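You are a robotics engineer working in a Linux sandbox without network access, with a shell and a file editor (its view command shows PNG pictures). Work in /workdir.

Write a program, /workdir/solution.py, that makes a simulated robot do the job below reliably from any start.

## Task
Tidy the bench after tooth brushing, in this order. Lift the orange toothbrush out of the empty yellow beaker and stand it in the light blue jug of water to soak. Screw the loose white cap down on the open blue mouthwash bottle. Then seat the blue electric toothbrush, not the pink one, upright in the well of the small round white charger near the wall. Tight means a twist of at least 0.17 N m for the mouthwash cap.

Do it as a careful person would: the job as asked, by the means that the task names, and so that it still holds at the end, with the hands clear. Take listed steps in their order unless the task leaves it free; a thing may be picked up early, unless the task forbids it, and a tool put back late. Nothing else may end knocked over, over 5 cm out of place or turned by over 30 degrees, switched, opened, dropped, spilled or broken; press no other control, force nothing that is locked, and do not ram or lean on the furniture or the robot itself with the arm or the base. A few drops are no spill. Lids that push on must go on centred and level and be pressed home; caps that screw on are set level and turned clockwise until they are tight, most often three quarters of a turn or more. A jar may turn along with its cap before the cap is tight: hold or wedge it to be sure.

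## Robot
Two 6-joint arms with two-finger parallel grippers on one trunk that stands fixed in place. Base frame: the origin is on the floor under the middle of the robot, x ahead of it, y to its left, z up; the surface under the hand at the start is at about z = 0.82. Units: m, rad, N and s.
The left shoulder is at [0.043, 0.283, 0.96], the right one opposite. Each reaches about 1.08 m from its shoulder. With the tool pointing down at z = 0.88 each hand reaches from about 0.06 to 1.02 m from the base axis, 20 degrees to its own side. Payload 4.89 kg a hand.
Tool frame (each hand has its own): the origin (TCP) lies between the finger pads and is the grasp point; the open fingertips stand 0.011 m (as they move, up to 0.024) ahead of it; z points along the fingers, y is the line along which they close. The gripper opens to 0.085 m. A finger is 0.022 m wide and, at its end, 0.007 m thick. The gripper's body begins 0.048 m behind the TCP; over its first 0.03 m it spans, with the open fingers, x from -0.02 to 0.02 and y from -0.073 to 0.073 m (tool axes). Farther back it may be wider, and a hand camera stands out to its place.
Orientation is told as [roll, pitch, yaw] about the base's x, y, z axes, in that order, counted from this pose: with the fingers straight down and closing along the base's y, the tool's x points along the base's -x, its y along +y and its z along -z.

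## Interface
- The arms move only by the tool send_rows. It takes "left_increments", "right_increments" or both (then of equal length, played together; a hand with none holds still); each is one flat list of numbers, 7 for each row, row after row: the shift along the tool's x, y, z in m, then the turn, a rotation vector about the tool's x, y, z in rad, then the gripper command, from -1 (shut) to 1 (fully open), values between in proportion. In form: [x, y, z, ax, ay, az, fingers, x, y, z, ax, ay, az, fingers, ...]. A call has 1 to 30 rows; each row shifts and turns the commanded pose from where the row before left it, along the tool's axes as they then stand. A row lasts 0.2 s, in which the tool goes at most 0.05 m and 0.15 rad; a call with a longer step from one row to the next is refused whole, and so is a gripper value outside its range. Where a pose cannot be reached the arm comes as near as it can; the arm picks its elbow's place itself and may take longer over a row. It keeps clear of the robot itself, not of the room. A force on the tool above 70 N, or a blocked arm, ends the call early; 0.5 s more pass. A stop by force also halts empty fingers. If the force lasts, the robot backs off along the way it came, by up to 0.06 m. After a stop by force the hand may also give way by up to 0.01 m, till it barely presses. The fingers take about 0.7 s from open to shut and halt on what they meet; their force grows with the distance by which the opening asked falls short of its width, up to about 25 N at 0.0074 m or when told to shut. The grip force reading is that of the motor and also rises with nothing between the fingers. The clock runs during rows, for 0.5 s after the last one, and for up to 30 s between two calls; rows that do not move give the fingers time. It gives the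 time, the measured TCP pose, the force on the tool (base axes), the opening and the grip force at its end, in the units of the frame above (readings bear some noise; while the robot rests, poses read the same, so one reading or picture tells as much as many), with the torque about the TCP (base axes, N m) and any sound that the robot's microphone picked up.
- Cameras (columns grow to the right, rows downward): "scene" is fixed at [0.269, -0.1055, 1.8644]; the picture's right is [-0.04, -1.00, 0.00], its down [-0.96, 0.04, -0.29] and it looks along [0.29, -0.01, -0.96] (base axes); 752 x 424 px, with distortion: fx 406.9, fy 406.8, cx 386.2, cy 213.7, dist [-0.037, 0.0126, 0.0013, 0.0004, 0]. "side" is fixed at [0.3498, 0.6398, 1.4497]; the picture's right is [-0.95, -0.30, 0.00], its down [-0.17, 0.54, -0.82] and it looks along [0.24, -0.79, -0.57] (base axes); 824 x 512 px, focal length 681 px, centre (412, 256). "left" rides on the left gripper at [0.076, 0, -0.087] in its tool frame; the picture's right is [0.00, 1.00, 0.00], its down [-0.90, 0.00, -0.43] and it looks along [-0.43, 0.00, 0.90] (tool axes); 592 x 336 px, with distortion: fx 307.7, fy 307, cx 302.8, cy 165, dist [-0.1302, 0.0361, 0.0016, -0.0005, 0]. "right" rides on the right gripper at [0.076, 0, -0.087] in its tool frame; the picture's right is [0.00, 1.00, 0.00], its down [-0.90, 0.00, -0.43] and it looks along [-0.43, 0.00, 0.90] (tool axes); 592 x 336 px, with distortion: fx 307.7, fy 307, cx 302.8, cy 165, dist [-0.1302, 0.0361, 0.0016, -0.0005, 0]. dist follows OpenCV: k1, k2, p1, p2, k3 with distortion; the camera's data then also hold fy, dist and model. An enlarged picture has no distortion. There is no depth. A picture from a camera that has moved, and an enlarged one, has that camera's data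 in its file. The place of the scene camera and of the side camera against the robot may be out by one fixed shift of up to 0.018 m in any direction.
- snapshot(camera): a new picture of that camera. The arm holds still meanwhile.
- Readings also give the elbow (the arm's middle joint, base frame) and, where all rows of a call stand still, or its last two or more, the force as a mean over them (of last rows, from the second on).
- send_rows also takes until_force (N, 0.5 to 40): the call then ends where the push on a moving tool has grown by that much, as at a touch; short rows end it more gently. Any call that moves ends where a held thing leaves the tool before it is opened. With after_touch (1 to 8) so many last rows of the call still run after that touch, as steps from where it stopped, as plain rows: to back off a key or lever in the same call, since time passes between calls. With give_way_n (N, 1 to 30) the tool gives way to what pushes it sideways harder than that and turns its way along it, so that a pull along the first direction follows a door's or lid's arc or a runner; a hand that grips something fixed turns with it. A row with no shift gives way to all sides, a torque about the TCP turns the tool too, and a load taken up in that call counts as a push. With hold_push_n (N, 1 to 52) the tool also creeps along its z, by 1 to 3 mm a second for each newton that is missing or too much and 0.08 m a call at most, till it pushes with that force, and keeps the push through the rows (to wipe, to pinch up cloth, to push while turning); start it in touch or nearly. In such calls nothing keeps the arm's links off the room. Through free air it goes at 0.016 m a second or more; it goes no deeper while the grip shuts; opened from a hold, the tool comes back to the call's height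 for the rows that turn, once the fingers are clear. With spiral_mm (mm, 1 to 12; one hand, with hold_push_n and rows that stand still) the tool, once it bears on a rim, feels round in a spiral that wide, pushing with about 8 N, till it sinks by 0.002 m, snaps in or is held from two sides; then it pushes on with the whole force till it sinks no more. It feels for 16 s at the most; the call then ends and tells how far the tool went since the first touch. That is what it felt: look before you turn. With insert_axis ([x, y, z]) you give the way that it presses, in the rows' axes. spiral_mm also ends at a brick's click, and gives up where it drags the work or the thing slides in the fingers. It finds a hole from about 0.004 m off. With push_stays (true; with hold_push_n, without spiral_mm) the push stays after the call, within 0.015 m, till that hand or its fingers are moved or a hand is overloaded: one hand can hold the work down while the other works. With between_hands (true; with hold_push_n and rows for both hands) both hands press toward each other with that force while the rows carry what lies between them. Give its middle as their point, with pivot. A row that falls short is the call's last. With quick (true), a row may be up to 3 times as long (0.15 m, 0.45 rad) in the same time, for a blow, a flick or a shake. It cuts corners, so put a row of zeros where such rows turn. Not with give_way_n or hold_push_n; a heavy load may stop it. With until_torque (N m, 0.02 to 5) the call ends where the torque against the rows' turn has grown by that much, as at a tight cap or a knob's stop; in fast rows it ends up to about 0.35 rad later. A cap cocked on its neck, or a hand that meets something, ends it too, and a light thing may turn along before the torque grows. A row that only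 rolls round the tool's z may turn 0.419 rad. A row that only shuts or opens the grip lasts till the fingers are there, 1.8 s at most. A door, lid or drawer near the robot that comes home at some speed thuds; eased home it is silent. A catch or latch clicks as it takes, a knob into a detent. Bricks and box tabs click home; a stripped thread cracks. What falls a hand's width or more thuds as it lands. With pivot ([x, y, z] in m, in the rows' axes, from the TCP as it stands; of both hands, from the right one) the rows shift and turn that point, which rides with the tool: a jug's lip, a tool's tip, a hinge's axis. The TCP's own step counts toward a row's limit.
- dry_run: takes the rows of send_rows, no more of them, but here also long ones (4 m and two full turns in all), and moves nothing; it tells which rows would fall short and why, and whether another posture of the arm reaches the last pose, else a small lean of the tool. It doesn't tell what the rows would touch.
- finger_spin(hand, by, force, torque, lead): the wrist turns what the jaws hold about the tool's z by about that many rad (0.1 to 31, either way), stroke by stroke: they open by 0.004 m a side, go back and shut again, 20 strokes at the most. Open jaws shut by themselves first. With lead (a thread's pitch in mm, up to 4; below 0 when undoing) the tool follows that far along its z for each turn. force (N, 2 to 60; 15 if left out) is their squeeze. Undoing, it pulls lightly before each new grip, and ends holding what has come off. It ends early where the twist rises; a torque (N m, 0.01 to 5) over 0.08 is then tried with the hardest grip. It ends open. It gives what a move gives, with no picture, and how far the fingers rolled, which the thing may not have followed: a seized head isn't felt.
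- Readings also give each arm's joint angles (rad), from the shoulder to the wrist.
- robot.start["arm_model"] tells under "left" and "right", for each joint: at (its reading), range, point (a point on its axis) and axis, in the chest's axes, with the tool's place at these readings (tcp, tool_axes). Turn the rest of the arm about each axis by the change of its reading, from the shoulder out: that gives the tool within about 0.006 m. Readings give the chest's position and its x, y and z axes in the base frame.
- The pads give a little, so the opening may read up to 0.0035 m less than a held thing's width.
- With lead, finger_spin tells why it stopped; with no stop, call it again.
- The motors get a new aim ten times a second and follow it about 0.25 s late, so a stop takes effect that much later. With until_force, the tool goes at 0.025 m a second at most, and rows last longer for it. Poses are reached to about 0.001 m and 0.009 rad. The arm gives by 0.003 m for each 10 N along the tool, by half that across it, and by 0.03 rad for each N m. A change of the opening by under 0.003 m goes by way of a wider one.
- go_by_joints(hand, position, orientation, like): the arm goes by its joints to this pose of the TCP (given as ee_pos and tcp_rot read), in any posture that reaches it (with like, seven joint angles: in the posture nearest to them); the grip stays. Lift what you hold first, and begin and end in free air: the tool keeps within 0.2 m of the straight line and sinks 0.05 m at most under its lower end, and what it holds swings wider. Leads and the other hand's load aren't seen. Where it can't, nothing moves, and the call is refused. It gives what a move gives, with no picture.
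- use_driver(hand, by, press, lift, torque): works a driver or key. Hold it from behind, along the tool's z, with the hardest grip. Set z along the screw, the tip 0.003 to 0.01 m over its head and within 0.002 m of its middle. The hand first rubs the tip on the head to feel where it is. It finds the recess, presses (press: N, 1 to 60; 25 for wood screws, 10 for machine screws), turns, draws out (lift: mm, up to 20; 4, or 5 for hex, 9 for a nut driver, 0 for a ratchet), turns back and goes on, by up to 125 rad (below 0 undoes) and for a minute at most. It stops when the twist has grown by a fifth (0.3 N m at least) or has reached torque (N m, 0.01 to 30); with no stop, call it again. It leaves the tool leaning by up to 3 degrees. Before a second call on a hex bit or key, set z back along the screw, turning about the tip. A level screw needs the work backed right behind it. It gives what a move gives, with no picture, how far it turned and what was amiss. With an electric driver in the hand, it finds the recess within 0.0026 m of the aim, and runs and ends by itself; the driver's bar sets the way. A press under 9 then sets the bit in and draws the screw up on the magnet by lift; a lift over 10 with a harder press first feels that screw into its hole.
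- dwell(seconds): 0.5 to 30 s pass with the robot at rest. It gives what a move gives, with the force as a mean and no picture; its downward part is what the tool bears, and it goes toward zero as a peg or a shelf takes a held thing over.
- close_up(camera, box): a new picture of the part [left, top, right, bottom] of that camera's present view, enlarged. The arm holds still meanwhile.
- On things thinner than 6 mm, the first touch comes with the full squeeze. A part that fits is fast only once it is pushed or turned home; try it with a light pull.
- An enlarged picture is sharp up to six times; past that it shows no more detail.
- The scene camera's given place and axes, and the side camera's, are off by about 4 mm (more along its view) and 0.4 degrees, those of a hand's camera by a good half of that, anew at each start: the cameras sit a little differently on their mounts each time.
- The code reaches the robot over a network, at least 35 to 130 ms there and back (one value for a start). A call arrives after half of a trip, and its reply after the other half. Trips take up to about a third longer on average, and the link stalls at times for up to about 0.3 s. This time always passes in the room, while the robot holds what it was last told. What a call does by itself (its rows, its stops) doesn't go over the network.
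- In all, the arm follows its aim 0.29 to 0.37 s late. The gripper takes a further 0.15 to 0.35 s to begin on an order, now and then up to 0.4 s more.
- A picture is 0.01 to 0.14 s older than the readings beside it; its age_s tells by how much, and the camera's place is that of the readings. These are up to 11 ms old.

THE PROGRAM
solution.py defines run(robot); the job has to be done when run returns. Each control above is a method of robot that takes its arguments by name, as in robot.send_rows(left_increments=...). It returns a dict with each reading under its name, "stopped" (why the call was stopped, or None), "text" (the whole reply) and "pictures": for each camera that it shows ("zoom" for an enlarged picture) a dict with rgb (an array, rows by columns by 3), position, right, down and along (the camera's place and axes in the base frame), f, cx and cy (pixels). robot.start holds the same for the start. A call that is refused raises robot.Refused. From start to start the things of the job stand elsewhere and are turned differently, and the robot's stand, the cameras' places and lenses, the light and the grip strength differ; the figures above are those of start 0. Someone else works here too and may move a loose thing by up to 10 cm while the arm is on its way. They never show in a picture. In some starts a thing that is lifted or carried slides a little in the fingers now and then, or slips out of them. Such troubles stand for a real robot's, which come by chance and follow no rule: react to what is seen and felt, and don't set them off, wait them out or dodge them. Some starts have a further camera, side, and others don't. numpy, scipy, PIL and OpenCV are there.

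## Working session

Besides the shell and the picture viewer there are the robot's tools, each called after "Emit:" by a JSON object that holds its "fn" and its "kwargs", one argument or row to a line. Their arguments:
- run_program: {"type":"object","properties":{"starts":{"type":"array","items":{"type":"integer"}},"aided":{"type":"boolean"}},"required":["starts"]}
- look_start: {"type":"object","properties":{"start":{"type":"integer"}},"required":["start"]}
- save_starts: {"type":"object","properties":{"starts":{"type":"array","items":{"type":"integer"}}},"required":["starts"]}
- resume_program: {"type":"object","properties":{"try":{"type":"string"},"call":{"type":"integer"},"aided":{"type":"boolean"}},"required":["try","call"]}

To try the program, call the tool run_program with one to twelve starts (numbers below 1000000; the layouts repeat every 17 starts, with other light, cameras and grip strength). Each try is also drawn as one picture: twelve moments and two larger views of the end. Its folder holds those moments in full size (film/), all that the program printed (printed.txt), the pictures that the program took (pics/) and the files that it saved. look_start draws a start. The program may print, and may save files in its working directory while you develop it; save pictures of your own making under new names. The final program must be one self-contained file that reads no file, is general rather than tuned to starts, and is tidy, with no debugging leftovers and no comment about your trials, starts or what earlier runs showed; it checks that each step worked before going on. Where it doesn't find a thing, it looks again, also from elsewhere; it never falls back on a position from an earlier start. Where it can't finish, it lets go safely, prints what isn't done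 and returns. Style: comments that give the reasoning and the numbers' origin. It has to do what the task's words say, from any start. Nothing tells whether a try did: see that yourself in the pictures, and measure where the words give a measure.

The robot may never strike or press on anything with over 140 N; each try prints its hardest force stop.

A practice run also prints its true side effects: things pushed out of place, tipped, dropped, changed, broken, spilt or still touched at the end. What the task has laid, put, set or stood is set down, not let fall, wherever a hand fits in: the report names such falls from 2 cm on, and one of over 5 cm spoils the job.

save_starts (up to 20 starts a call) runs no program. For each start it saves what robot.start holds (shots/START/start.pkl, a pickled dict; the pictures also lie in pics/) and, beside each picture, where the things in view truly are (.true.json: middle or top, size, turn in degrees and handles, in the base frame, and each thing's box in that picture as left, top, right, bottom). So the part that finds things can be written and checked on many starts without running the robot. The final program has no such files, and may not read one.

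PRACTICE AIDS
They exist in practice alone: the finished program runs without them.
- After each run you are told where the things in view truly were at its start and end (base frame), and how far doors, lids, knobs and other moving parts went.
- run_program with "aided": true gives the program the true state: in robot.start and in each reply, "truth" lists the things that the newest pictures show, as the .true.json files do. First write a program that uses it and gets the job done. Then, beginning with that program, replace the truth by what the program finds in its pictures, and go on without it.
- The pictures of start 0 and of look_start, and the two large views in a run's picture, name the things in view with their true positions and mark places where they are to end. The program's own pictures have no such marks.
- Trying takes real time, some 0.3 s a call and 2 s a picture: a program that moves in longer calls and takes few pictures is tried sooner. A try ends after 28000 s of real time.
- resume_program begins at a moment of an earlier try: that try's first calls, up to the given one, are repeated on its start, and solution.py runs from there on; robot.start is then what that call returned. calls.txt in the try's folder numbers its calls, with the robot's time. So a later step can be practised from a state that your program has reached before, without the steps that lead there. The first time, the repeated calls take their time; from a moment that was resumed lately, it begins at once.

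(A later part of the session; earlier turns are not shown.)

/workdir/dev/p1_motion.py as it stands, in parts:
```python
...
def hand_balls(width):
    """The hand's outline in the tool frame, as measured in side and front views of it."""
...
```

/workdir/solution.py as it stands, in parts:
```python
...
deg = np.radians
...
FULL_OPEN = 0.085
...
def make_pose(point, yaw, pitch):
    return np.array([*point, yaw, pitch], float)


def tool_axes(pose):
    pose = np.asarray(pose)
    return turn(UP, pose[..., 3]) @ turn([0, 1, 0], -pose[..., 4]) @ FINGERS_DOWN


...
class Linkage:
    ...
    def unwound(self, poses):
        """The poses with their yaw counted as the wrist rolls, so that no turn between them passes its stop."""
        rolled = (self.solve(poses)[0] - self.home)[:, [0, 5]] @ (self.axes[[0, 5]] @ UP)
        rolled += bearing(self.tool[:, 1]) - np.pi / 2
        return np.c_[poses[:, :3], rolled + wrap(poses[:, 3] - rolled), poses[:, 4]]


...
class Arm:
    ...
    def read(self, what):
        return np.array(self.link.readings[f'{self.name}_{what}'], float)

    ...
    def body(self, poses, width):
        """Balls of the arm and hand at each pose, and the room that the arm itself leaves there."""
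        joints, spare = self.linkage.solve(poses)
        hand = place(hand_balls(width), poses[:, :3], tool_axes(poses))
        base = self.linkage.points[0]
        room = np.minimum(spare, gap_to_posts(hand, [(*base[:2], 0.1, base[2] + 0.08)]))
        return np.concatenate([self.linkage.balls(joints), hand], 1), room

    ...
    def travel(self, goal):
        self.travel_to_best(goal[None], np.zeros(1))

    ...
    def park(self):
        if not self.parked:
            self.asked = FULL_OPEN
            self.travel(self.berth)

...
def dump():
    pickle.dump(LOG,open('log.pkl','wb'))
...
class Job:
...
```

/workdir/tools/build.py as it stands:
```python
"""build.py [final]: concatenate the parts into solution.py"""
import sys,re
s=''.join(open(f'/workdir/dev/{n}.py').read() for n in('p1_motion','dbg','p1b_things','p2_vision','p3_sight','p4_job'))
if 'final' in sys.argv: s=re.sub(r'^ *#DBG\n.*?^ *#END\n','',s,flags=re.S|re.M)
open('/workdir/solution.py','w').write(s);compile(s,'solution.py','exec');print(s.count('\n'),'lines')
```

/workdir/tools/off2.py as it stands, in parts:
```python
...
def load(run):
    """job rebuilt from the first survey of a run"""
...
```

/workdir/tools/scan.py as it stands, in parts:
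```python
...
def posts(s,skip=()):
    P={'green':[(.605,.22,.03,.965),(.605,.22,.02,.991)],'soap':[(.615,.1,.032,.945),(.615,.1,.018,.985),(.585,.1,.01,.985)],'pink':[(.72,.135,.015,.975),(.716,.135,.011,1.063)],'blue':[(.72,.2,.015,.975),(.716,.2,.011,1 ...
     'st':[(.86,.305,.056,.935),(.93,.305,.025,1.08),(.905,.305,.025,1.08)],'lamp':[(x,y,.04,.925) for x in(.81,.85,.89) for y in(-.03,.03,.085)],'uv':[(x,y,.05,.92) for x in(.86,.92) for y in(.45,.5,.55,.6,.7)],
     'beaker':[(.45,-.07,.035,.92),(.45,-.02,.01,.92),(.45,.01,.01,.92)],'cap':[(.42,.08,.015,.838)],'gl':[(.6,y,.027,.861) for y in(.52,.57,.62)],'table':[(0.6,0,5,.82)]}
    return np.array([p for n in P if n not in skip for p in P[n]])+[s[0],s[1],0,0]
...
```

```bash
cd /workdir && cat tools/kin.py /tmp/k.sh tools/pr.sh tools/lg.py tools/off2.py; cat /tmp/sv.py; ls runs | tail -30; nproc; df -h . | tail -1
```

```text
"""kin.py N...: the job's planning on saved maps, with a robot that does as told and eyes that are never wrong"""
exec(open('/workdir/tools/off2.py').read())
import io,contextlib,types
class Fake:
    Refused=KeyError
    def __init__(s,n): s.start=pickle.load(open(f'/workdir/shots/{n}/start.pkl','rb'));s.r=dict(s.start);s.calls=0;s.strokes=0
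    def send_rows(s,**k):
        a='left' if 'left_increments' in k else 'right';rows=np.reshape(k[a+'_increments'],(-1,7));s.calls+=1;s.r=r=dict(s.r,stopped=None,text='')
        p=np.array(r[a+'_ee_pos']);R=Rotation.from_euler('xyz',r[a+'_tcp_rot']).as_matrix()@FINGERS_DOWN
        assert len(rows)<=30 and np.linalg.norm(rows[:,:3],axis=1).max()<=.05 and np.linalg.norm(rows[:,3:6],axis=1).max()<=.15
        for row in rows: p=p+R@row[:3];R=R@Rotation.from_rotvec(row[3:6]).as_matrix()
        r[a+'_ee_pos']=p;r[a+'_tcp_rot']=Rotation.from_matrix(R@FINGERS_DOWN).as_euler('xyz');r['t']=round(r['t']+.2*len(rows)+.5,1)
        w=(rows[-1,6]+1)/2*.085
        r[a+'_width']=w if w>0 else r[a+'_width'] if s.shut.get(a) else {40:.012 if R[2,2]>-.95 else .0295,50:.027,70:.0435,55:.0435,45:.0295}[round(r[a+'_width']*1000)];s.shut[a]=w<=0
        if 'until_torque' in k:
            s.strokes+=1
            if s.strokes==5: r['stopped']='torque'
        return r
    shut={}
    def dwell(s,**k): return s.r
def feel(self,depth,force): self.move(raised(self.pose,-(depth-(.004 if depth<.01 else .012))));return 'touch'
Arm.feel_down=feel
Sight.picture=lambda self,arm,*a:types.SimpleNamespace(position=arm.to_base(CAMERA_AT))
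Sight.spot_disc=lambda self,arm,disc,guess:(self.picture(arm),guess)
Sight.rod_stays=lambda *a:True
Job.probe=lambda *a:0
def locate_rod(views,rod,guess,shun):
    c=np.array(truth(rod.name)[0]);return Line(c+[0,-.091,-.004],np.array([0,-1.,0])) if rod is ORANGE else Line(c-[0,0,.1215],-UP)
fit_rod=lambda v,rod,line,r:line
slide_rod=lambda v,rod,line:(line,1)
def setup(n):
    d=pickle.load(open(f'/workdir/out/sv{n}.pkl','rb'));TRUTH.clear();TRUTH.update(d['truth']);rb=Fake(n);rb.shut={};job=Job(rb)
    job.room.reset(d['points'].astype(float));job.sight.spots=d['spots'];rb.capy=d['spots']['cap'][0][1]-.08
    job.sight.spots[ORANGE.name]=[np.array(truth(ORANGE.name)[0])+[0,.012,0]]
    for t in (JUG,MOUTH,CAP,WELL): job.room.stand(t,d['spots'][t.name][0])
    job.room.chart();return job,rb
if __name__=='__main__':
  for n in [int(a) for a in sys.argv[1:] if a.isdigit()]:
    job,rb=setup(n);o=io.StringIO();res=[]
    for step in (job.soak_brush,job.cap_bottle,job.dock_brush):
        if any(a.isalpha() for a in sys.argv[1:]) and step.__name__.split('_')[0] not in sys.argv: continue
        t=time.process_time();o2=io.StringIO()
        try:
            with contextlib.redirect_stdout(o2): step()
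            r='ok'
        except Trouble as e:
            r='TROUBLE '+str(e)
            for a in job.arms: a.load=None;put(job,a,make_pose([.35,.6*a.side,1.2],0,0));rb.r=job.link.readings
        s=o2.getvalue();o.write(s);g=[float(x) for m in re.findall(r'gaps \[(.*?)\]',s) for x in m.split(',')]
        res.append(f"{step.__name__[:4]} {r} {time.process_time()-t:.0f}s min {min(g,default=0)} noroute {s.count('gaps None')}")
    print(n,' | '.join(res),'t',rb.r['t'],'calls',rb.calls,flush=True);open(f'/workdir/out/kin{n}.txt','w').write(o.getvalue())
cd /workdir; (python3 tools/kin.py $1 0 1 2 3 4 5 6 7 > /tmp/a.txt 2>&1 &  python3 tools/kin.py $1 8 9 10 11 12 13 14 16 > /tmp/b.txt 2>&1; wait); cat /tmp/a.txt /tmp/b.txt | while read n rest; do echo "$n $rest |$(grep ' plan ' out/kin$n.txt | tail -1 | cut -c9-) $(grep -o 'time .*' out/kin$n.txt) $(grep '  grip' out/kin$n.txt | tail -3 | sed 's/  *grip//' | tr '\n' ' ')"; done
#!/bin/bash
# pr.sh RUN [WIDTH]: the debug text without the survey
f=/workdir/runs/$1/dbg.txt; [ -f $f ] || f=/workdir/runs/$1/printed.txt
grep -v -E 'travel to \[ ?0\.(371|667) .* 1\.|travel to \[ 0.35 -0.6|travel to \[0.35 0.6|^  File|^    [~^a-z].*[~^]$|mid_plane|fit_rod|     fit |   rod .* len|calibrate' $f | cut -c1-${2:-200}
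"""lg.py RUN PATTERN [COLS WIDTH]: montage of logged pictures whose callers match"""
import sys,pickle,re,numpy as np
sys.path.insert(0,'/workdir/tools');from mont import mont
ims=[];labs=[]
for run in sys.argv[1].split(','):
    log=pickle.load(open(f'/workdir/runs/{run}/log.pkl','rb'))
    for i,e in enumerate(log):
        if 'picture' in e and re.search(sys.argv[2],f"#{i} "+' '.join(e['by'])):
            ims.append(np.ascontiguousarray(np.asarray(e['picture']['rgb'])[...,2::-1]));labs.append(f"{run[-7:]} #{i} {e['arm'][0]} {e['by'][-1]} t{e['t']:.0f}")
print(len(ims));mont(ims[:24],int(sys.argv[3]) if len(sys.argv)>3 else 3,'/workdir/m.png',int(sys.argv[4]) if len(sys.argv)>4 else 520,labs)
import pickle,sys,time,re,os
os.environ.setdefault('OMP_NUM_THREADS','1')
src=''.join(open(f'/workdir/dev/{n}.py').read() for n in('p1_motion','dbg','p1b_things','p2_vision','p3_sight','p4_job'))
exec(compile(src,'dev','exec'))
def load(run):
    """job rebuilt from the first survey of a run"""
    log=pickle.load(open(f'/workdir/runs/{run}/log.pkl','rb'))
    n=int(run.split('start')[1])%17
    class Rb:
        start=pickle.load(open(f'/workdir/shots/{n}/start.pkl','rb'));Refused=KeyError
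    job=Job(Rb);job.link.readings=dict(Rb.start)
    for a in job.arms:
        e=[e for e in log if e.get('arm')==a.name][-1];a.mount,a.tint=e['mount'],e['tint']
    return job,log
def view_of(job,e):
    return View(e['picture'],job.arms[e['arm']=='right'],e['balls'])
def put(job,arm,pose,width=.085):
    r=job.link.readings;r[f'{arm.name}_ee_pos']=pose[:3];r[f'{arm.name}_width']=width
    r[f'{arm.name}_tcp_rot']=Rotation.from_matrix(tool_axes(pose)@FINGERS_DOWN).as_euler('xyz')
exec(open('/workdir/tools/off2.py').read())
import glob,json,io,contextlib
for n in map(int,sys.argv[1:]):
    run=[os.path.basename(r) for r in glob.glob(f'/workdir/runs/01[01]_start{n}')][0]
    job,log=load(run)
    for a in job.arms: a.mount,a.tint=np.zeros(6),None
    V=[view_of(job,e) for e in log[:32]]
    job.sight.sweep=lambda arm:(lambda v:(v[:7],v[7:14],v[14:]))(V[:16] if arm.name=='right' else V[16:])
    TRUTH.clear();TRUTH.update(log[31]['truth'])
    t=time.process_time();o=io.StringIO()
    with contextlib.redirect_stdout(o): job.sight.survey((JUG,MOUTH,CAP,WELL,ORANGE,ELECTRIC))
    print('==',n,round(time.process_time()-t),'s wall',round(job.room.wall,3))
    for name,s in job.sight.spots.items():
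        tr=truth(name)
        print('   ',name[:8],[(round(apart(x,tr[0])*1000) if tr else x.round(3).tolist(),SCORES.get(tuple(x))) for x in s],end='')
    print(flush=True)
    pickle.dump(dict(points=LOG[-1]['points'],spots=job.sight.spots,truth=dict(TRUTH),cal=[(a.mount,a.tint) for a in job.arms]),open(f'/workdir/out/sv{n}.pkl','wb'))
    LOG.clear()
005_start4
005_start9
006_start9
007_start26
007_start9
008_start0
008_start15
008_start4
009_start9
010_start0
010_start4
010_start7
010_start9
011_start1
011_start10
011_start11
011_start12
011_start13
011_start14
011_start16
011_start2
011_start3
011_start5
011_start6
011_start8
012_start0
012_start15
012_start7
012_start9
013_start0
2
/dev/vda        252G  3.1G   79G   4% /
```

View /workdir/start0/pics/000_side.png

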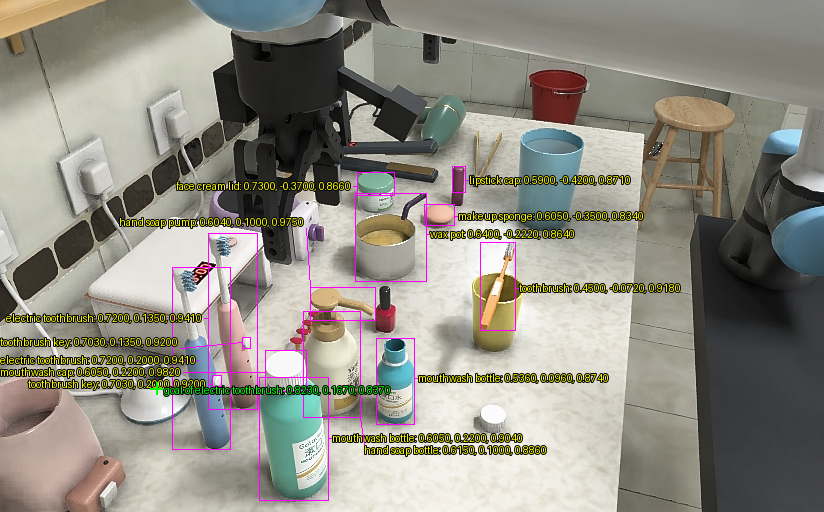

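```bash
cd /workdir && cat runs/013_start0/printed.txt | head -60; cat solution.py | tail -40; bash tools/pr.sh 012_start9 170 | head -150
```

```text
        for step in (job.soak_brush, job.cap_bottle, job.dock_brush):
            for attempt in range(2):
                try:
                    step(); print('DONE', step.__name__, job.link.readings['t'], time.process_time()); break
                except Trouble as e:
                    print('TROUBLE', step.__name__, e)
                    for a in job.arms:
                        job.sight.picture(a)
                    if any(a.load is not None and a.width > .004 for a in job.arms): return
                    for a in job.arms: a.load = None; a.rise()
                    job.sight.survey(things)
        for a in job.arms: a.park()
    finally: dump()
    #END


def run(robot):
    import sys
    sys.stdout=open('dbg.txt','w')
    st=dict(robot.start)
    print([k for k in st])
    r=robot.send_rows(left_increments=[0,0,0,0,0,0,1])
    print(r['text'])
    if 'arm_model' not in st: robot.start.update(pickle.load(open('/workdir/shots/0/start.pkl','rb')))
    job=Job(robot);job.link.readings=r
    L,R=job.arms;R.asked=0
    goal=make_pose([0.583,-0.024,1.104],deg(-165),deg(30))
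    print('model joints',L.linkage.solve(np.array([L.pose,goal])), L.linkage.limits,'gap',L.gaps(L.pose[None]))
    def rows(poses):
        point, axes, rows = L.read('ee_pos'), L.axes, []
        for pose in poses:
            new = tool_axes(pose)
            rows+=[*(pose[:3] - point) @ axes, *Rotation.from_matrix(axes.T @ new).as_rotvec(),1]
            point, axes = pose[:3], new
        return [float(x) for x in rows]
    for g in (goal,L.berth):
        way=L.linkage.unwound(np.array([L.pose,g]))
        d=robot.dry_run(left_increments=rows(np.linspace(*way,8)[1:]))
        print({k:v for k,v in d.items() if k!='pictures'})
    sys.stdout.flush()
   right travel to [ 0.47  -0.345  1.181] [ 70. -11.] gaps [0.04] t 31.4
   right travel to [ 0.47  -0.205  1.181] [-70. -11.] gaps [0.04] t 34.5
   left travel to [0.47  0.345 1.181] [-70. -11.] gaps [0.04] t 76.3
   left travel to [0.47  0.205 1.181] [ 70. -11.] gaps [0.04] t 79.4
  survey jug [([0.472, -0.495, 0.97], 0.71)] ([0.477, -0.501, 0.824], -43.0, None)
  survey bottle [([0.46, 0.249, 0.928], 0.99)] ([0.46, 0.249, 0.874], 67.0, 0)
  survey cap [([0.469, 0.08, 0.838], 0.92), ([0.911, 0.175, 0.838], 0.55), ([0.879, -0.343, 0.838], 0.52)] ([0.47, 0.08, 0.829], -90.0, 0)
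  survey charger [([0.925, 0.175, 0.86], 0.95), ([1.062, -0.386, 0.86], 0.63)] ([0.925, 0.175, 0.834], -90.0, None)
  survey orange toothbrush [([0.499, -0.009, 0.922], None)] ([0.5, -0.072, 0.918], -90.0, 0)
  survey electric toothbrush [([0.769, 0.2, 0.9], None)] ([0.77, 0.2, 0.941], -90.0, 0)
  wall 1.1152371095254372
   right travel to [ 0.49  -0.495  1.159] [  0. -22.] gaps [0.04] t 117.5
   right travel to [ 0.464 -0.508  1.16 ] [ 30. -12.] gaps [0.04] t 119.7
  disc jug right [ 0.4777 -0.5003  0.967 ] miss 0.03 ([0.477, -0.501, 0.824], -43.0, None)
   right travel to [ 0.417 -0.057  1.085] [30. 18.] gaps [0.04] t 122.2
   right travel to [0.452 0.073 1.085] [-60.  18.] gaps [0.04] t 126.2
   right travel to [ 0.594 -0.009  1.085] [-180.   18.] gaps [0.04] t 130.2
  rod orange toothbrush [ 0.4992 -0.1641  0.9128  0.5005 -0.0731  0.913   0.5018  0.0178  0.9131] ([0.5, -0.072, 0.918], -90.0, 0)
TROUBLE soak_brush the orange toothbrush has been moved
   right travel to [ 0.47  -0.345  1.181] [ 70. -11.] gaps [0.04] t 177.0
   right travel to [ 0.47  -0.205  1.181] [-70. -11.] gaps [0.04] t 180.1
   left travel to [0.47  0.345 1.181] [-70. -11.] gaps [0.04] t 225.8
   left travel to [0.47  0.205 1.181] [ 70. -11.] gaps [0.04] t 228.9
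  survey jug [([0.471, -0.495, 0.97], 0.69)] ([0.477, -0.501, 0.824], -43.0, None)
  survey bottle [([0.46, 0.249, 0.928], 0.98)] ([0.46, 0.249, 0.874], 67.0, 0)
  survey cap [([0.469, 0.08, 0.838], 0.92), ([0.91, 0.175, 0.838], 0.58), ([0.68, -0.659, 0.838], 0.53)] ([0.47, 0.08, 0.829], -90.0, 0)
  survey charger [([0.925, 0.175, 0.86], 0.95)] ([0.925, 0.175, 0.834], -90.0, None)
  survey orange toothbrush [([0.496, -0.011, 0.926], None)] ([0.5, -0.072, 0.918], -90.0, 0)
  survey electric toothbrush [([0.769, 0.199, 0.9], None)] ([0.77, 0.2, 0.941], -90.0, 0)
  wall 1.100471659993002
   right travel to [ 0.489 -0.495  1.159] [  0. -22.] gaps [0.04] t 259.3
   right travel to [ 0.464 -0.508  1.16 ] [ 30. -12.] gaps [0.04] t 261.4
  disc jug right [ 0.4772 -0.5007  0.9699] miss 0.03 ([0.477, -0.501, 0.824], -43.0, None)
   right travel to [ 0.414 -0.059  1.089] [30. 18.] gaps [0.04] t 263.7
   right travel to [ 0.543 -0.093  1.089] [120.  18.] gaps [0.04] t 267.6
   right travel to [0.543 0.071 1.089] [-120.   18.] gaps [0.04] t 271.4
  rod orange toothbrush [ 0.5004 -0.1619  0.9116  0.5003 -0.0709  0.9122  0.5002  0.0201  0.9128] ([0.5, -0.072, 0.918], -90.0, 0)
TROUBLE soak_brush the orange toothbrush has been moved
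   right travel to [ 0.47  -0.345  1.181] [ 70. -11.] gaps [0.04] t 314.2
   right travel to [ 0.47  -0.205  1.181] [-70. -11.] gaps [0.04] t 317.3
   left travel to [0.47  0.345 1.181] [-70. -11.] gaps [0.04] t 361.2
   left travel to [0.47  0.205 1.181] [ 70. -11.] gaps [0.04] t 364.3
  survey jug [([0.472, -0.495, 0.97], 0.71)] ([0.477, -0.501, 0.824], -43.0, None)
  survey bottle [([0.46, 0.249, 0.928], 0.98)] ([0.46, 0.249, 0.874], 67.0, 0)
  survey cap [([0.469, 0.08, 0.838], 0.92), ([0.879, -0.343, 0.838], 0.5)] ([0.47, 0.08, 0.829], -90.0, 0)
  survey charger [([0.925, 0.175, 0.86], 0.96)] ([0.925, 0.175, 0.834], -90.0, None)
  survey orange toothbrush [([0.502, -0.011, 0.915], None)] ([0.5, -0.072, 0.918], -90.0, 0)
  survey electric toothbrush [([0.769, 0.2, 0.9], None)] ([0.77, 0.2, 0.941], -90.0, 0)
  wall 1.1008666616612506
   left travel to [0.456 0.233 1.041] [75. -1.] gaps [0.04] t 369.2
   left travel to [0.444 0.249 1.041] [ 0. -1.] gaps [0.04] t 399.0
  disc bottle left [0.4603 0.2488 0.9283] miss 0.1 ([0.46, 0.249, 0.874], 67.0, 0)
    plan left [0. 0.] [-135.   58. -135.   58.] bound 0.018 strokes 0.016 picks 0.021 gap 0.016
    plan left [0. 0.] [ 30. -70.  30. -70.] bound 0.018 strokes 0.021 picks 0.021 gap 0.018
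  hold left [0.469  0.2538 0.87  ] [ 30. -70.] [0.469  0.2538 0.87  ] [ 30. -70.] first 59.99999999999999 time 0.3
   left travel to [0.518 0.282 0.891] [ 30. -70.] gaps [0.04, 0.033, 0.018] t 402.3
   right travel to [0.441 0.229 1.068] [45. -1.] gaps [0.04, 0.03] t 407.4
  stays bottle [0.4602 0.2493 0.9283] [0.4603 0.2488 0.9283] ([0.46, 0.249, 0.874], 67.0, 0)
   right travel to [0.444 0.249 1.041] [ 0. -1.] gaps [0.04, 0.033] t 424.1
   right travel to [0.456 0.264 1.041] [-75.  -1.] gaps [0.033] t 430.3
  disc bottle right [0.4602 0.2486 0.9289] miss 0.11 ([0.46, 0.249, 0.874], 68.0, 0)
   right travel to [0.464 0.099 0.959] [-75.  -1.] gaps [0.033] t 433.8
   right travel to [0.45  0.08  0.959] [ 0. -1.] gaps [0.04] t 436.4
  disc cap right [0.4695 0.0804 0.8382] miss 0.18 ([0.47, 0.08, 0.829], -90.0, 0)
   right travel to [0.47  0.08  0.909] [75.  0.] gaps [0.037, 0.03] t 440.0
  stays cap [0.4697 0.0801 0.8382] [0.4695 0.0804 0.8382] ([0.47, 0.08, 0.829], -90.0, 0)
  cap taken ([0.469, 0.08, 0.829], -90.0, 0) [ 0.0003 -0.0003  0.0199] 0.0298 ([0.46, 0.249, 0.874], 68.0, 0)
  cap lifted ([0.469, 0.08, 0.86], -90.0, 0) [0.0005 0.0004 0.0196] 0.0298 ([0.46, 0.249, 0.874], 68.0, 0)
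   right travel to [0.46  0.249 0.987] [60.  0.] gaps [0.024, 0.034, 0.023] t 452.4
  cap over ([0.461, 0.249, 0.949], -105.0, 0) [-0.0005 -0.      0.0202] 0.0298 ([0.46, 0.249, 0.874], 68.0, 0)
   stopped: stopped in row 13 (right hand): the force on the tool changed by as much as was asked; the commanded pose now lies on the row's line, as far along as 
   stopped: stopped in row 3 (right hand): it sank and bears again, or is held from two sides; the commanded pose is now the measured one
  cap set ([0.46, 0.249, 0.926], -105.0, 0) [-0.0005 -0.0001  0.0194] 0.0298 ([0.46, 0.249, 0.874], 67.0, 0)
  touch -0.00019999999999997797 sank 0.011399999999999966 [ 0.4596  0.2487  0.9454  1.049  -0.002 ] stopped in row 3 (right hand): it sank and bears again, or is held fro
  stroke 75.0 [0.4598 0.2488 0.9445] [-0.4 -1.6  6.2] 0.06 -0.04
  stroke 150.0 [0.4603 0.2486 0.9438] [-0.8 -0.4  3.3] 0.03 -0.02
  stroke 225.0 [0.4603 0.2485 0.9432] [-0.6 -0.7  5. ] 0.05 0.02
   stopped: stopped in row 6 (right hand): the torque grew by the amount asked; the commanded pose is now the measured one
  stroke 260.0 [0.4589 0.2481 0.9418] [0.6 0.  0.5] -0.26 0.31
   twist -0.25 0.21
   twist -0.23 0.22
   right travel to [0.443 0.239 1.053] [30. -1.] gaps [0.035] t 509.4
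   right travel to [0.464 0.229 1.053] [105.  -1.] gaps [0.035] t 511.5
  disc bottle right [0.4595 0.2489 0.9314] miss 0.23 ([0.46, 0.249, 0.874], 67.0, 0)
DONE cap_bottle 519.2 146.295129897
   left travel to [0.859 0.137 1.029] [30.  9.] gaps [0.018, 0.036, 0.036, 0.025] t 524.6
   left travel to [0.911 0.16  0.984] [-135.  -22.] gaps [0.027, 0.034, 0.04, 0.039, 0.034] t 532.1
  disc charger left [0.9252 0.1745 0.8627] miss 0.09 ([0.925, 0.175, 0.834], -90.0, None)
   left travel to [0.769 0.322 1.04 ] [-90.  30.] gaps [0.034, 0.037] t 543.6
   left travel to [0.683 0.113 1.04 ] [45. 30.] gaps [0.04, 0.04] t 548.2
   left travel to [0.596 0.3   1.034] [-30.  42.] gaps [0.039, 0.039] t 553.7
  rod electric toothbrush [0.7696 0.1989 0.8179 0.7695 0.1995 0.9394 0.7694 0.2002 1.0609] ([0.77, 0.2, 0.941], -90.0, 0)
    grip [-98.  48.] 0.033 stand 0.019
    grip [-98.  58.] 0.034 stand 0.012
    grip [-98.  42.] 0.032 stand 0.033
   left travel to [0.776 0.249 1.002] [-98.  48.] gaps [0.036, 0.026] t 558.1
  stays electric toothbrush [-0.0001 -0.0003] [-0.     0.     0.003] ([0.77, 0.2, 0.941], -90.0, 0)
   right travel to [0.632 0.2   1.086] [ 0. 30.] gaps [0.04] t 573.8
  held electric toothbrush foot moved [-1.0929 -3.0223 -0.0004] turned -3.1 mid [0.7705 0.2036 0.9988] ([0.771, 0.201, 1.001], -90.0, 0)
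   left travel to [0.924 0.176 1.041] [-22.  45.] gaps [0.009, 0.034, 0.023] t 585.7
   right travel to [0.809 0.058 1.078] [45. 18.] gaps [0.04, 0.025] t 591.6
  stays charger [0.9254 0.1753 0.8627] [0.9252 0.1745 0.8627] ([0.925, 0.175, 0.834], -90.0, None)
   right travel to [0.843 0.033 1.075] [60. 42.] gaps [0.028] t 597.8
  held electric toothbrush foot moved [-3.4885  1.4753 -6.9969] turned 1.8 mid [0.9248 0.1744 1.0127] ([0.928, 0.174, 1.022], -15.0, 3)
  short by -0.011467700269883863 [ 0.3 -0.4 -1.3] 0.0269
   right travel to [0.809 0.058 1.078] [45. 18.] gaps [0.04, 0.025] t 622.1
  stays charger [0.9252 0.1752 0.8627] [0.9252 0.1745 0.8627] ([0.925, 0.175, 0.834], -90.0, None)
   right travel to [0.842 0.034 1.074] [60. 42.] gaps [0.026] t 628.2
  held electric toothbrush foot moved [0.2298 0.3414 0.0003] turned 0.3 mid [0.9246 0.1745 1.0188] ([0.927, 0.175, 1.028], -15.0, 2)
  short by -0.011454536911607027 [ 0.5 -0.1 -0.7] 0.0269
   right travel to [0.809 0.058 1.078] [45. 18.] gaps [0.04, 0.025] t 651.4
  stays charger [0.9251 0.1752 0.8627] [0.9252 0.1745 0.8627] ([0.925, 0.175, 0.834], -90.0, None)
   right travel to [0.843 0.034 1.074] [60. 42.] gaps [0.025] t 657.4
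  held electric toothbrush foot moved [ 0.0063 -0.1091 -0.0011] turned 0.0 mid [0.9245 0.1748 1.0183] ([0.927, 0.175, 1.028], -15.0, 1)
  short by -0.01165438656040474 [-0.4  0.2 -0.3] 0.0269
   right travel to [0.809 0.058 1.078] [45. 18.] gaps [0.04, 0.025] t 680.7
  stays charger [0.9253 0.1753 0.8627] [0.9252 0.1745 0.8627] ([0.925, 0.175, 0.834], -90.0, None)
   right travel to [0.844 0.032 1.075] [60. 42.] gaps [0.022] t 686.8
  held electric toothbrush foot moved [-0.1532 -0.814  -0.0075] turned 0.0 mid [0.9249 0.1722 1.019 ] ([0.927, 0.173, 1.028], -15.0, 1)
  short by -0.011659054798875967 [-0.8  0.7 -1.4] 0.0269
   right travel to [0.809 0.058 1.078] [45. 18.] gaps [0.04, 0.025] t 710.2
  stays charger [0.9252 0.175  0.8627] [0.9252 0.1745 0.8627] ([0.925, 0.175, 0.834], -90.0, None)
   right travel to [0.843 0.034 1.075] [60. 42.] gaps [0.026] t 716.5
  held electric toothbrush foot moved [ 0.0776 -0.3014 -0.0021] turned 0.2 mid [0.9249 0.1749 1.019 ] ([0.927, 0.175, 1.028], -14.0, 1)
   stopped: stopped in row 8 (left hand): the force on the tool changed by as much as was asked; the commanded pose now lies on the row's line, as far along as th
  short by -0.011052981548177243 [ 0.  -0.5 -0.4] 0.0269
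  end ([0.924, 0.174, 0.955], -15.0, 0) ([0.925, 0.175, 0.834], -90.0, None)
DONE dock_brush 742.4 162.847954782
```

```bash
cd /workdir && cat runs/013_start0/dbg.txt | cut -c1-900 | tail -8; sed -n 226,246p dev/p1_motion.py
```

```text
       [ 0.3959,  0.6973,  0.6951,  0.964 ,  1.2601, -2.552 ]]), array([0.088 , 0.0438])) [[-2.9671  2.9671]
 [-1.6581  1.9548]
 [ 0.0349  2.8623]
 [-1.1519  4.7648]
 [-2.9671  2.9671]
 [-3.0543  3.0543]] gap [0.032]
{'stopped': None, 'text': 'every row is in reach', 'every row is in reach': '', 'truth': [{'name': 'toothbrush', 'centre': [0.449, -0.074, 0.976], 'size': [0.182, 0.013, 0.015], 'yaw': -90.0, 'tilt': 2, 'foot_top_z': [0.965, 0.987]}, {'name': 'mouthwash bottle', 'centre': [0.536, 0.096, 0.874], 'size': [0.044, 0.044, 0.108], 'yaw': -167.0, 'tilt': 0, 'foot_top_z': [0.82, 0.928]}, {'name': 'electric toothbrush', 'centre': [0.72, 0.2, 0.941], 'size': [0.029, 0.029, 0.243], 'yaw': -90.0, 'tilt': 0, 'foot_top_z': [0.82, 1.063]}, {'name': 'toothbrush charger well', 'top': [0.823, 0.167, 0.834], 'size': [0.035, 0.035], 'yaw': -73.0}, {'name': 'beaker', 'centre': [0.45, -0.07, 0.865], 'size': [0.068, 0.065, 0.09], 'yaw': -90.0, 'tilt': 0, 'foot_top_z': [0.82, 0.91]}, {'name': 'mouthwash cap', 'centre': [0.42, 0.08, 0.829], 'size': [0.03, 0.03, 0.018], 'yaw': -90.0, 'tilt': 0, 'foot_top_z': [0.8
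{'stopped': None, 'text': 'left hand would fall short: row 2, 3, 4, 5, 6, 7 (row 2: the arm would meet the other arm; short by 0.088 m and 0.384 rad; another posture of the arm reaches the last pose)', 'left hand would fall short': 'row 2, 3, 4, 5, 6, 7 (row 2: the arm would meet the other arm; short by 0.088 m and 0.384 rad; another posture of the arm reaches the last pose)', 'truth': [{'name': 'toothbrush', 'centre': [0.449, -0.074, 0.976], 'size': [0.182, 0.013, 0.015], 'yaw': -90.0, 'tilt': 2, 'foot_top_z': [0.965, 0.987]}, {'name': 'mouthwash bottle', 'centre': [0.536, 0.096, 0.874], 'size': [0.044, 0.044, 0.108], 'yaw': -167.0, 'tilt': 0, 'foot_top_z': [0.82, 0.928]}, {'name': 'electric toothbrush', 'centre': [0.72, 0.2, 0.941], 'size': [0.029, 0.029, 0.243], 'yaw': -90.0, 'tilt': 0, 'foot_top_z': [0.82, 1.063]}, {'name': 'toothbrush charger well', 'top': [0.823, 0.167, 0.834], 'si
        # The wrist keeps a fixed offset from the plane of the arm, which gives the first joint.
        wrist = poses[:, :3] + spin @ (self.wrist - self.tcp) - p[0]
        offset = across @ (self.wrist - p[0]) / np.linalg.norm(flat(wrist, a[0]), axis=1)
        side = np.sign(angle_about(a[0], across, self.wrist - p[0]))
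        base = angle_about(a[0], across, wrist) - side * np.arccos(offset.clip(-1, 1))
        undo = turn(a[0], -base)
        wrist, spin = np.einsum('nij,nj->ni', undo, wrist) + p[0], undo @ spin
        # The next three joints are parallel: their sum points the fifth axis square to the tool.
        total = angle_about(across, np.cross(across, a[5]), np.cross(across, spin @ a[5]))
        reach = flat(wrist - turn(across, total) @ (self.wrist - p[4]) - p[1], across)
        upper, fore = flat(p[2] - p[1], across), flat(p[4] - p[2], across)
        bend = angle_about(across, upper, fore)
        cosine = (np.sum(reach ** 2, 1) - upper @ upper - fore @ fore) / (2 * np.sqrt(upper @ upper * (fore @ fore)))
        elbow = np.sign(bend) * np.arccos(cosine.clip(-1, 1)) - bend
        shoulder = angle_about(across, upper + turn(across, elbow) @ fore, reach)
        spin = turn(across, -total) @ spin
        fifth = angle_about(a[4], a[5], spin @ a[5])
        sixth = angle_about(a[5], a[4], turn(a[4], -fifth) @ spin @ a[4])
        joints = self.home + np.c_[base, shoulder, elbow * np.sign(across @ a[2]),
                                   (total - shoulder - elbow) * np.sign(across @ a[3]), fifth, sixth]
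        middle = self.limits.mean(1)
```

```bash
cd /workdir && python3 tools/build.py && cat >> solution.py <<'EOF'


def run(robot):
    import sys, re
    sys.stdout=open('dbg.txt','w')
    job=Job(robot); L,R=job.arms; rng=np.random.default_rng(0); rec=[]
    job.room.wall=1.0
    job.room.posts['all']=[(0.7,0,1.0,1.09)] if 0 else []
    def rows(A,poses):
        point, axes, out = A.read('ee_pos'), A.axes, []
        for pose in poses:
            new = tool_axes(pose)
            out+=[*(pose[:3] - point) @ axes, *Rotation.from_matrix(axes.T @ new).as_rotvec(),1]
            point, axes = pose[:3], new
        return [float(x) for x in out]
    def d(a,b):
        return (np.linalg.norm(a[:,None,:3]-b[:,:3],axis=2)-a[:,None,3]-b[:,3]).min()
    for fixed,pose in ((R,(0.5,-0.05,1.15,0,0)),(R,(0.5,-0.05,1.15,0,-45)),(R,(0.55,0.1,1.15,90,58)),(R,(0.5,0.1,1.15,-30,-70)),(R,(0.65,0.15,1.15,60,45)),
                       (L,(0.5,0.1,1.15,30,-70)),(L,(0.72,0.2,1.15,-98,48))):
        A=fixed.other
        A.park(); fixed.travel(make_pose(pose[:3],*deg(pose[3:])))
        ob=fixed.balls; n=0
        for trial in range(4000):
            g=make_pose(fixed.pose[:3]+rng.uniform(-1,1,3)*([.25,.3,.2] if n%2 else [.1,.1,.1]),rng.uniform(-np.pi,np.pi),rng.uniform(-1.2,1.1))
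            way=A.linkage.unwound(np.array([A.pose,g]))
            ps=np.linspace(*way,120)
            balls,room=A.body(ps,FULL_OPEN)
            gap=np.array([d(b,ob) for b in balls[::4]]).repeat(4)
            if room.min()<0.01 or gap.min()>-0.01: continue
            first=int(np.argmax(gap<0.09)); 
            if first<4: continue
            last=min(int(np.argmax(gap<-0.01))+2,119)
            ps=np.vstack([np.linspace(ps[0],ps[first],5)[1:-1],np.linspace(ps[first],ps[last],27)])
            r=robot.dry_run(**{A.name+'_increments':rows(A,ps)})
            m=re.search(r'\(row (\d+): (.*?);',r['text'])
            rec.append(dict(arm=A.name,poses=ps,fixed=fixed.pose,row=m and int(m[1]),why=m and m[2],text=r['text']))
            n+=1
            if n==24: break
        print(pose,n,trial,flush=True)
        pickle.dump(rec,open('rec.pkl','wb'))
    sys.stdout.flush()
EOF
```

```text
1600 lines
```

Emit:
{"fn": "run_program", "kwargs": {
  "starts": [0],
  "aided": true
}}

```text
start 0: the program ran to its end; ended at 130 s after 177 calls; force stops 0; side effects: none; picture: runs/014_start0/film.png
truly, at the start (base frame, m): toothbrush middle [0.45, -0.072, 0.918], turned -90.0 degrees; mouthwash bottle middle [0.536, 0.096, 0.874], turned -167.0 degrees; electric toothbrush middle [0.72, 0.2, 0.941], turned -90.0 degrees; toothbrush charger well top [0.823, 0.167, 0.834], turned -73.0 degrees; mouthwash cap middle [0.605, 0.22, 0.982], turned -90.0 degrees; hand soap pump middle [0.604, 0.1, 0.975], slid to -0.0 (shut 0.0, open 0.012); mouthwash bottle middle [0.605, 0.22, 0.904], turned -90.0 degrees; toothbrush key middle [0.703, 0.2, 0.92], slid to -0.0 (shut 0.0, open 0.003); toothbrush key middle [0.703, 0.135, 0.92], slid to -0.0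 (shut 0.0, open 0.003); hand soap bottle middle [0.615, 0.1, 0.886], turned -90.0 degrees; lipstick cap middle [0.59, -0.42, 0.871], turned -90.0 degrees; wax pot middle [0.64, -0.222, 0.864], turned -110.0 degrees; electric toothbrush middle [0.72, 0.135, 0.941], turned -90.0 degrees; makeup mirror head middle [0.878, -0.37, 1.03], turned to -0.0 degrees (shut 0.0, open 35.0); makeup sponge middle [0.605, -0.35, 0.834]; face cream lid middle [0.73, -0.37, 0.866], turned -90.0 degrees
truly, at the end (base frame, m): toothbrush middle [0.45, -0.072, 0.918], turned -90.0 degrees; mouthwash bottle middle [0.536, 0.096, 0.874], turned -167.0 degrees; electric toothbrush middle [0.72, 0.2, 0.941], turned -90.0 degrees; toothbrush charger well top [0.823, 0.167, 0.834], turned -73.0 degrees; mouthwash cap middle [0.605, 0.22, 0.982], turned -90.0 degrees; toothbrush key middle [0.703, 0.2, 0.92], slid to -0.0 (shut 0.0, open 0.003); hand soap pump middle [0.604, 0.1, 0.975], slid to -0.0 (shut 0.0, open 0.012); steamer nozzle middle [0.911, 0.305, 1.056], turned to -0.0 degrees (shut 0.0, open 45.0); toothbrush key middle [0.703, 0.135, 0.92], slid to -0.0 (shut 0.0, open 0.003); electric toothbrush middle [0.72, 0.135, 0.941], turned -90.0 degrees; mouthwash bottle middle [0.605, 0.22, 0.904], turned -90.0 degrees; hand soap bottle middle [0.615, 0.1, 0.886], turned -90.0 degrees; facial steamer middle [0.869, 0.305, 0.927], turned -90.0 degrees; toothbrush charger middle [0.823, 0.167, 0.841], turned -73.0 degrees; steamer switch middle [0.781, 0.31, 0.836], turned to -9.0 degrees (shut -9.0, open 9.0); gel nail tip middle [0.69, 0.043, 0.849], turned -90.0 degrees
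truly, parts that move: hand soap pump slides from 0 (shut) to 12 (open) mm: -0 at the start, -0 to -0 on the way, -0 at the end; toothbrush key slides from 0 (shut) to 3 (open) mm: -0 at the start, -0 to -0 on the way, -0 at the end; makeup mirror head turns from 0 (shut) to 35 (open) degrees: -0 at the start, -0 to -0 on the way, -0 at the end; wax warmer dial turns from 0 (shut) to 180 (open) degrees: 0 at the start, 0 to 0 on the way, 0 at the end; steamer nozzle turns from 0 (shut) to 45 (open) degrees: -0 at the start, -0 to -0 on the way, -0 at the end; sprung arm of the tongs turns from 0 (shut) to 12 (open) degrees: 12 at the start, 12 to 12 on the way, 12 at the end; steamer switch turns from -9 (shut) to 9 (open) degrees: -9 at the start, -9 to -9 on the way, -9 at the end
```

```bash
cd /workdir && cat runs/014_start0/dbg.txt | grep -v travel; cat > /tmp/arm.py <<'EOF'
exec(open('/workdir/tools/off2.py').read())
rec=pickle.load(open('/workdir/runs/014_start0/rec.pkl','rb'))
class Rb:
    start=pickle.load(open('/workdir/shots/0/start.pkl','rb'));Refused=KeyError
job=Job(Rb)
from collections import Counter
print(Counter(r['why'] for r in rec))
A=job.arms[0]
sizes=[len(v) for v in A.linkage.links.values()]; hb=hand_balls(.085)
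cat=np.r_[np.repeat(np.arange(4),sizes), np.where(hb[:,3]>.04,4,np.where(hb[:,0]>.03,6,5))]
names=['upper','fore','w1','w2','body','fing','cam']
def D(a,b):
    d=np.linalg.norm(a[:,None,:3]-b[:,:3],axis=2)-a[:,None,3]-b[:,3]
    return np.array([[d[np.ix_(cat==i,cat==j)].min() for j in range(7)] for i in range(7)])
out=[];okmin=np.full((7,7),9.)
for r in rec:
    A=job.arms[r['arm']=='right'];ob=A.other.body(r['fixed'][None],.085)[0][0];b=A.body(r['poses'],.085)[0]
    if r['why'] and 'other arm' not in r['why']: continue
    k=r['row']-1 if r['row'] else len(b)
    for x in b[:k]: okmin=np.minimum(okmin,D(x,ob))
    if r['row'] and k>3:
        bad,ok=D(b[k],ob),D(b[k-1],ob);i=np.unravel_index(bad.argmin(),bad.shape)
        out.append((names[i[0]],names[i[1]],round(ok.min()*1000),round(bad.min()*1000)))
    elif r['row']: print('early',k,D(b[k],ob).min())
    else: i=np.unravel_index(D(b[-1],ob).argmin(),(7,7));print('never',names[i[0]],names[i[1]],D(b[-1],ob).min().round(3))
import collections
g=collections.defaultdict(list)
for a,b,ok,bad in out: g[tuple(sorted((a,b)))].append(bad)
for k,v in sorted(g.items()): print(k,sorted(v))
print(names);print((np.minimum(okmin,okmin.T)*1000).round())
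EOF
python3 /tmp/arm.py
```

```text
(0.5, -0.05, 1.15, 0, 0) 24 74
(0.5, -0.05, 1.15, 0, -45) 24 53
(0.55, 0.1, 1.15, 90, 58) 24 95
(0.5, 0.1, 1.15, -30, -70) 24 80
(0.65, 0.15, 1.15, 60, 45) 24 68
(0.5, 0.1, 1.15, 30, -70) 24 99
(0.72, 0.2, 1.15, -98, 48) 24 2331
Counter({None: 115, 'the arm would meet the other arm': 53})
never fing fing -0.024
never cam fing -0.017
never fing w2 -0.018
never fing w2 -0.026
never fing fing -0.011
never fing fing -0.01
never fing fing -0.019
never cam fing -0.023
never fing fing -0.01
never fing cam -0.02
never fing fing -0.007
never fing fing -0.014
never fing fing -0.025
never fing body -0.021
never fing fing -0.02
never body fing -0.027
never fing cam -0.011
never cam fing -0.014
never cam fing -0.016
never fing fing -0.021
never fing fing -0.018
never fing fing -0.015
never fing cam -0.019
never fing cam -0.018
never fing fing -0.007
never fing fing -0.029
never fing fing -0.024
never fing fing -0.028
never cam w2 -0.032
never fing fing -0.024
never fing fing -0.027
never fing fing -0.016
never w2 fing -0.017
never fing fing -0.007
never fing fing -0.017
never fing fing -0.022
never fing fing -0.02
never fing fing -0.027
never fing fing -0.017
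never fing fing -0.019
never fing fing -0.018
never fing fing -0.022
never fing fing -0.012
never cam fing -0.017
never cam fing -0.023
never cam fing -0.025
never fing fing -0.015
never fing fing -0.014
never fing fing -0.015
never fing cam -0.014
never fing cam -0.019
never fing fing -0.016
never fing fing -0.027
never fing fing -0.015
never w2 fing -0.026
never w2 fing -0.016
never fing fing -0.024
never fing fing -0.014
never fing fing -0.017
never fing cam -0.024
never fing fing -0.019
never fing fing -0.019
never cam fing -0.032
never fing fing -0.015
never w2 fing -0.016
never fing fing -0.017
never fing fing -0.021
never fing w2 -0.021
never w2 w2 -0.014
never w2 fing -0.021
never fing fing -0.012
never fing fing -0.022
never fing fing -0.018
never body fing -0.032
never fing fing -0.026
never fing fing -0.011
never fing fing -0.029
never fing fing -0.024
never fing fing -0.027
never fing body -0.019
never cam fing -0.02
never cam fing -0.023
never fing fing -0.016
never fing fing -0.02
never fing fing -0.01
never fing fing -0.012
never w2 fing -0.024
never fing fing -0.022
never fing fing -0.019
never fing fing -0.011
never w2 cam -0.022
never body fing -0.033
never fing fing -0.018
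never cam fing -0.011
never fing fing -0.022
never body fing -0.023
never fing fing -0.013
never cam fing -0.023
never body fing -0.015
never fing fing -0.013
never fing fing -0.025
never fing fing -0.015
never fing fing -0.03
never fing fing -0.023
never fing fing -0.013
never fing fing -0.016
never cam fing -0.023
never fing body -0.017
never w2 fing -0.026
never fing fing -0.025
never body fing -0.021
never fing fing -0.019
never fing fing -0.015
never fing fing -0.018
never fing fing -0.034
('body', 'fing') [-10]
('cam', 'upper') [-1]
('cam', 'w2') [-18, -12]
('fing', 'fing') [-24, -16, -11, 10]
('fing', 'upper') [26, 33, 35, 36]
('fing', 'w1') [-6]
('fing', 'w2') [-33, -25, -22, -21, -19, -18, -16, -15, -14, -14, -13, -11, -11, -9, -9, -9, -9, -9, -8, -8, -8, -7, -6, -5, 3]
('upper', 'w2') [-9, -6, -4, -3, 6, 10, 21, 26, 27, 28, 31]
('w2', 'w2') [-15, -15, -12, -11]
['upper', 'fore', 'w1', 'w2', 'body', 'fing', 'cam']
[[261. 135.  23.  -4.   5.   6.   5.]
 [135. 177. 108.  62.  66.  47.  81.]
 [ 23. 108.  78.  -4.   0.  -4.   5.]
 [ -4.  62.  -4. -15. -11. -28. -32.]
 [  5.  66.   0. -11.  -8. -33. -32.]
 [  6.  47.  -4. -28. -33. -34. -32.]
 [  5.  81.   5. -32. -32. -32.  22.]]
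```

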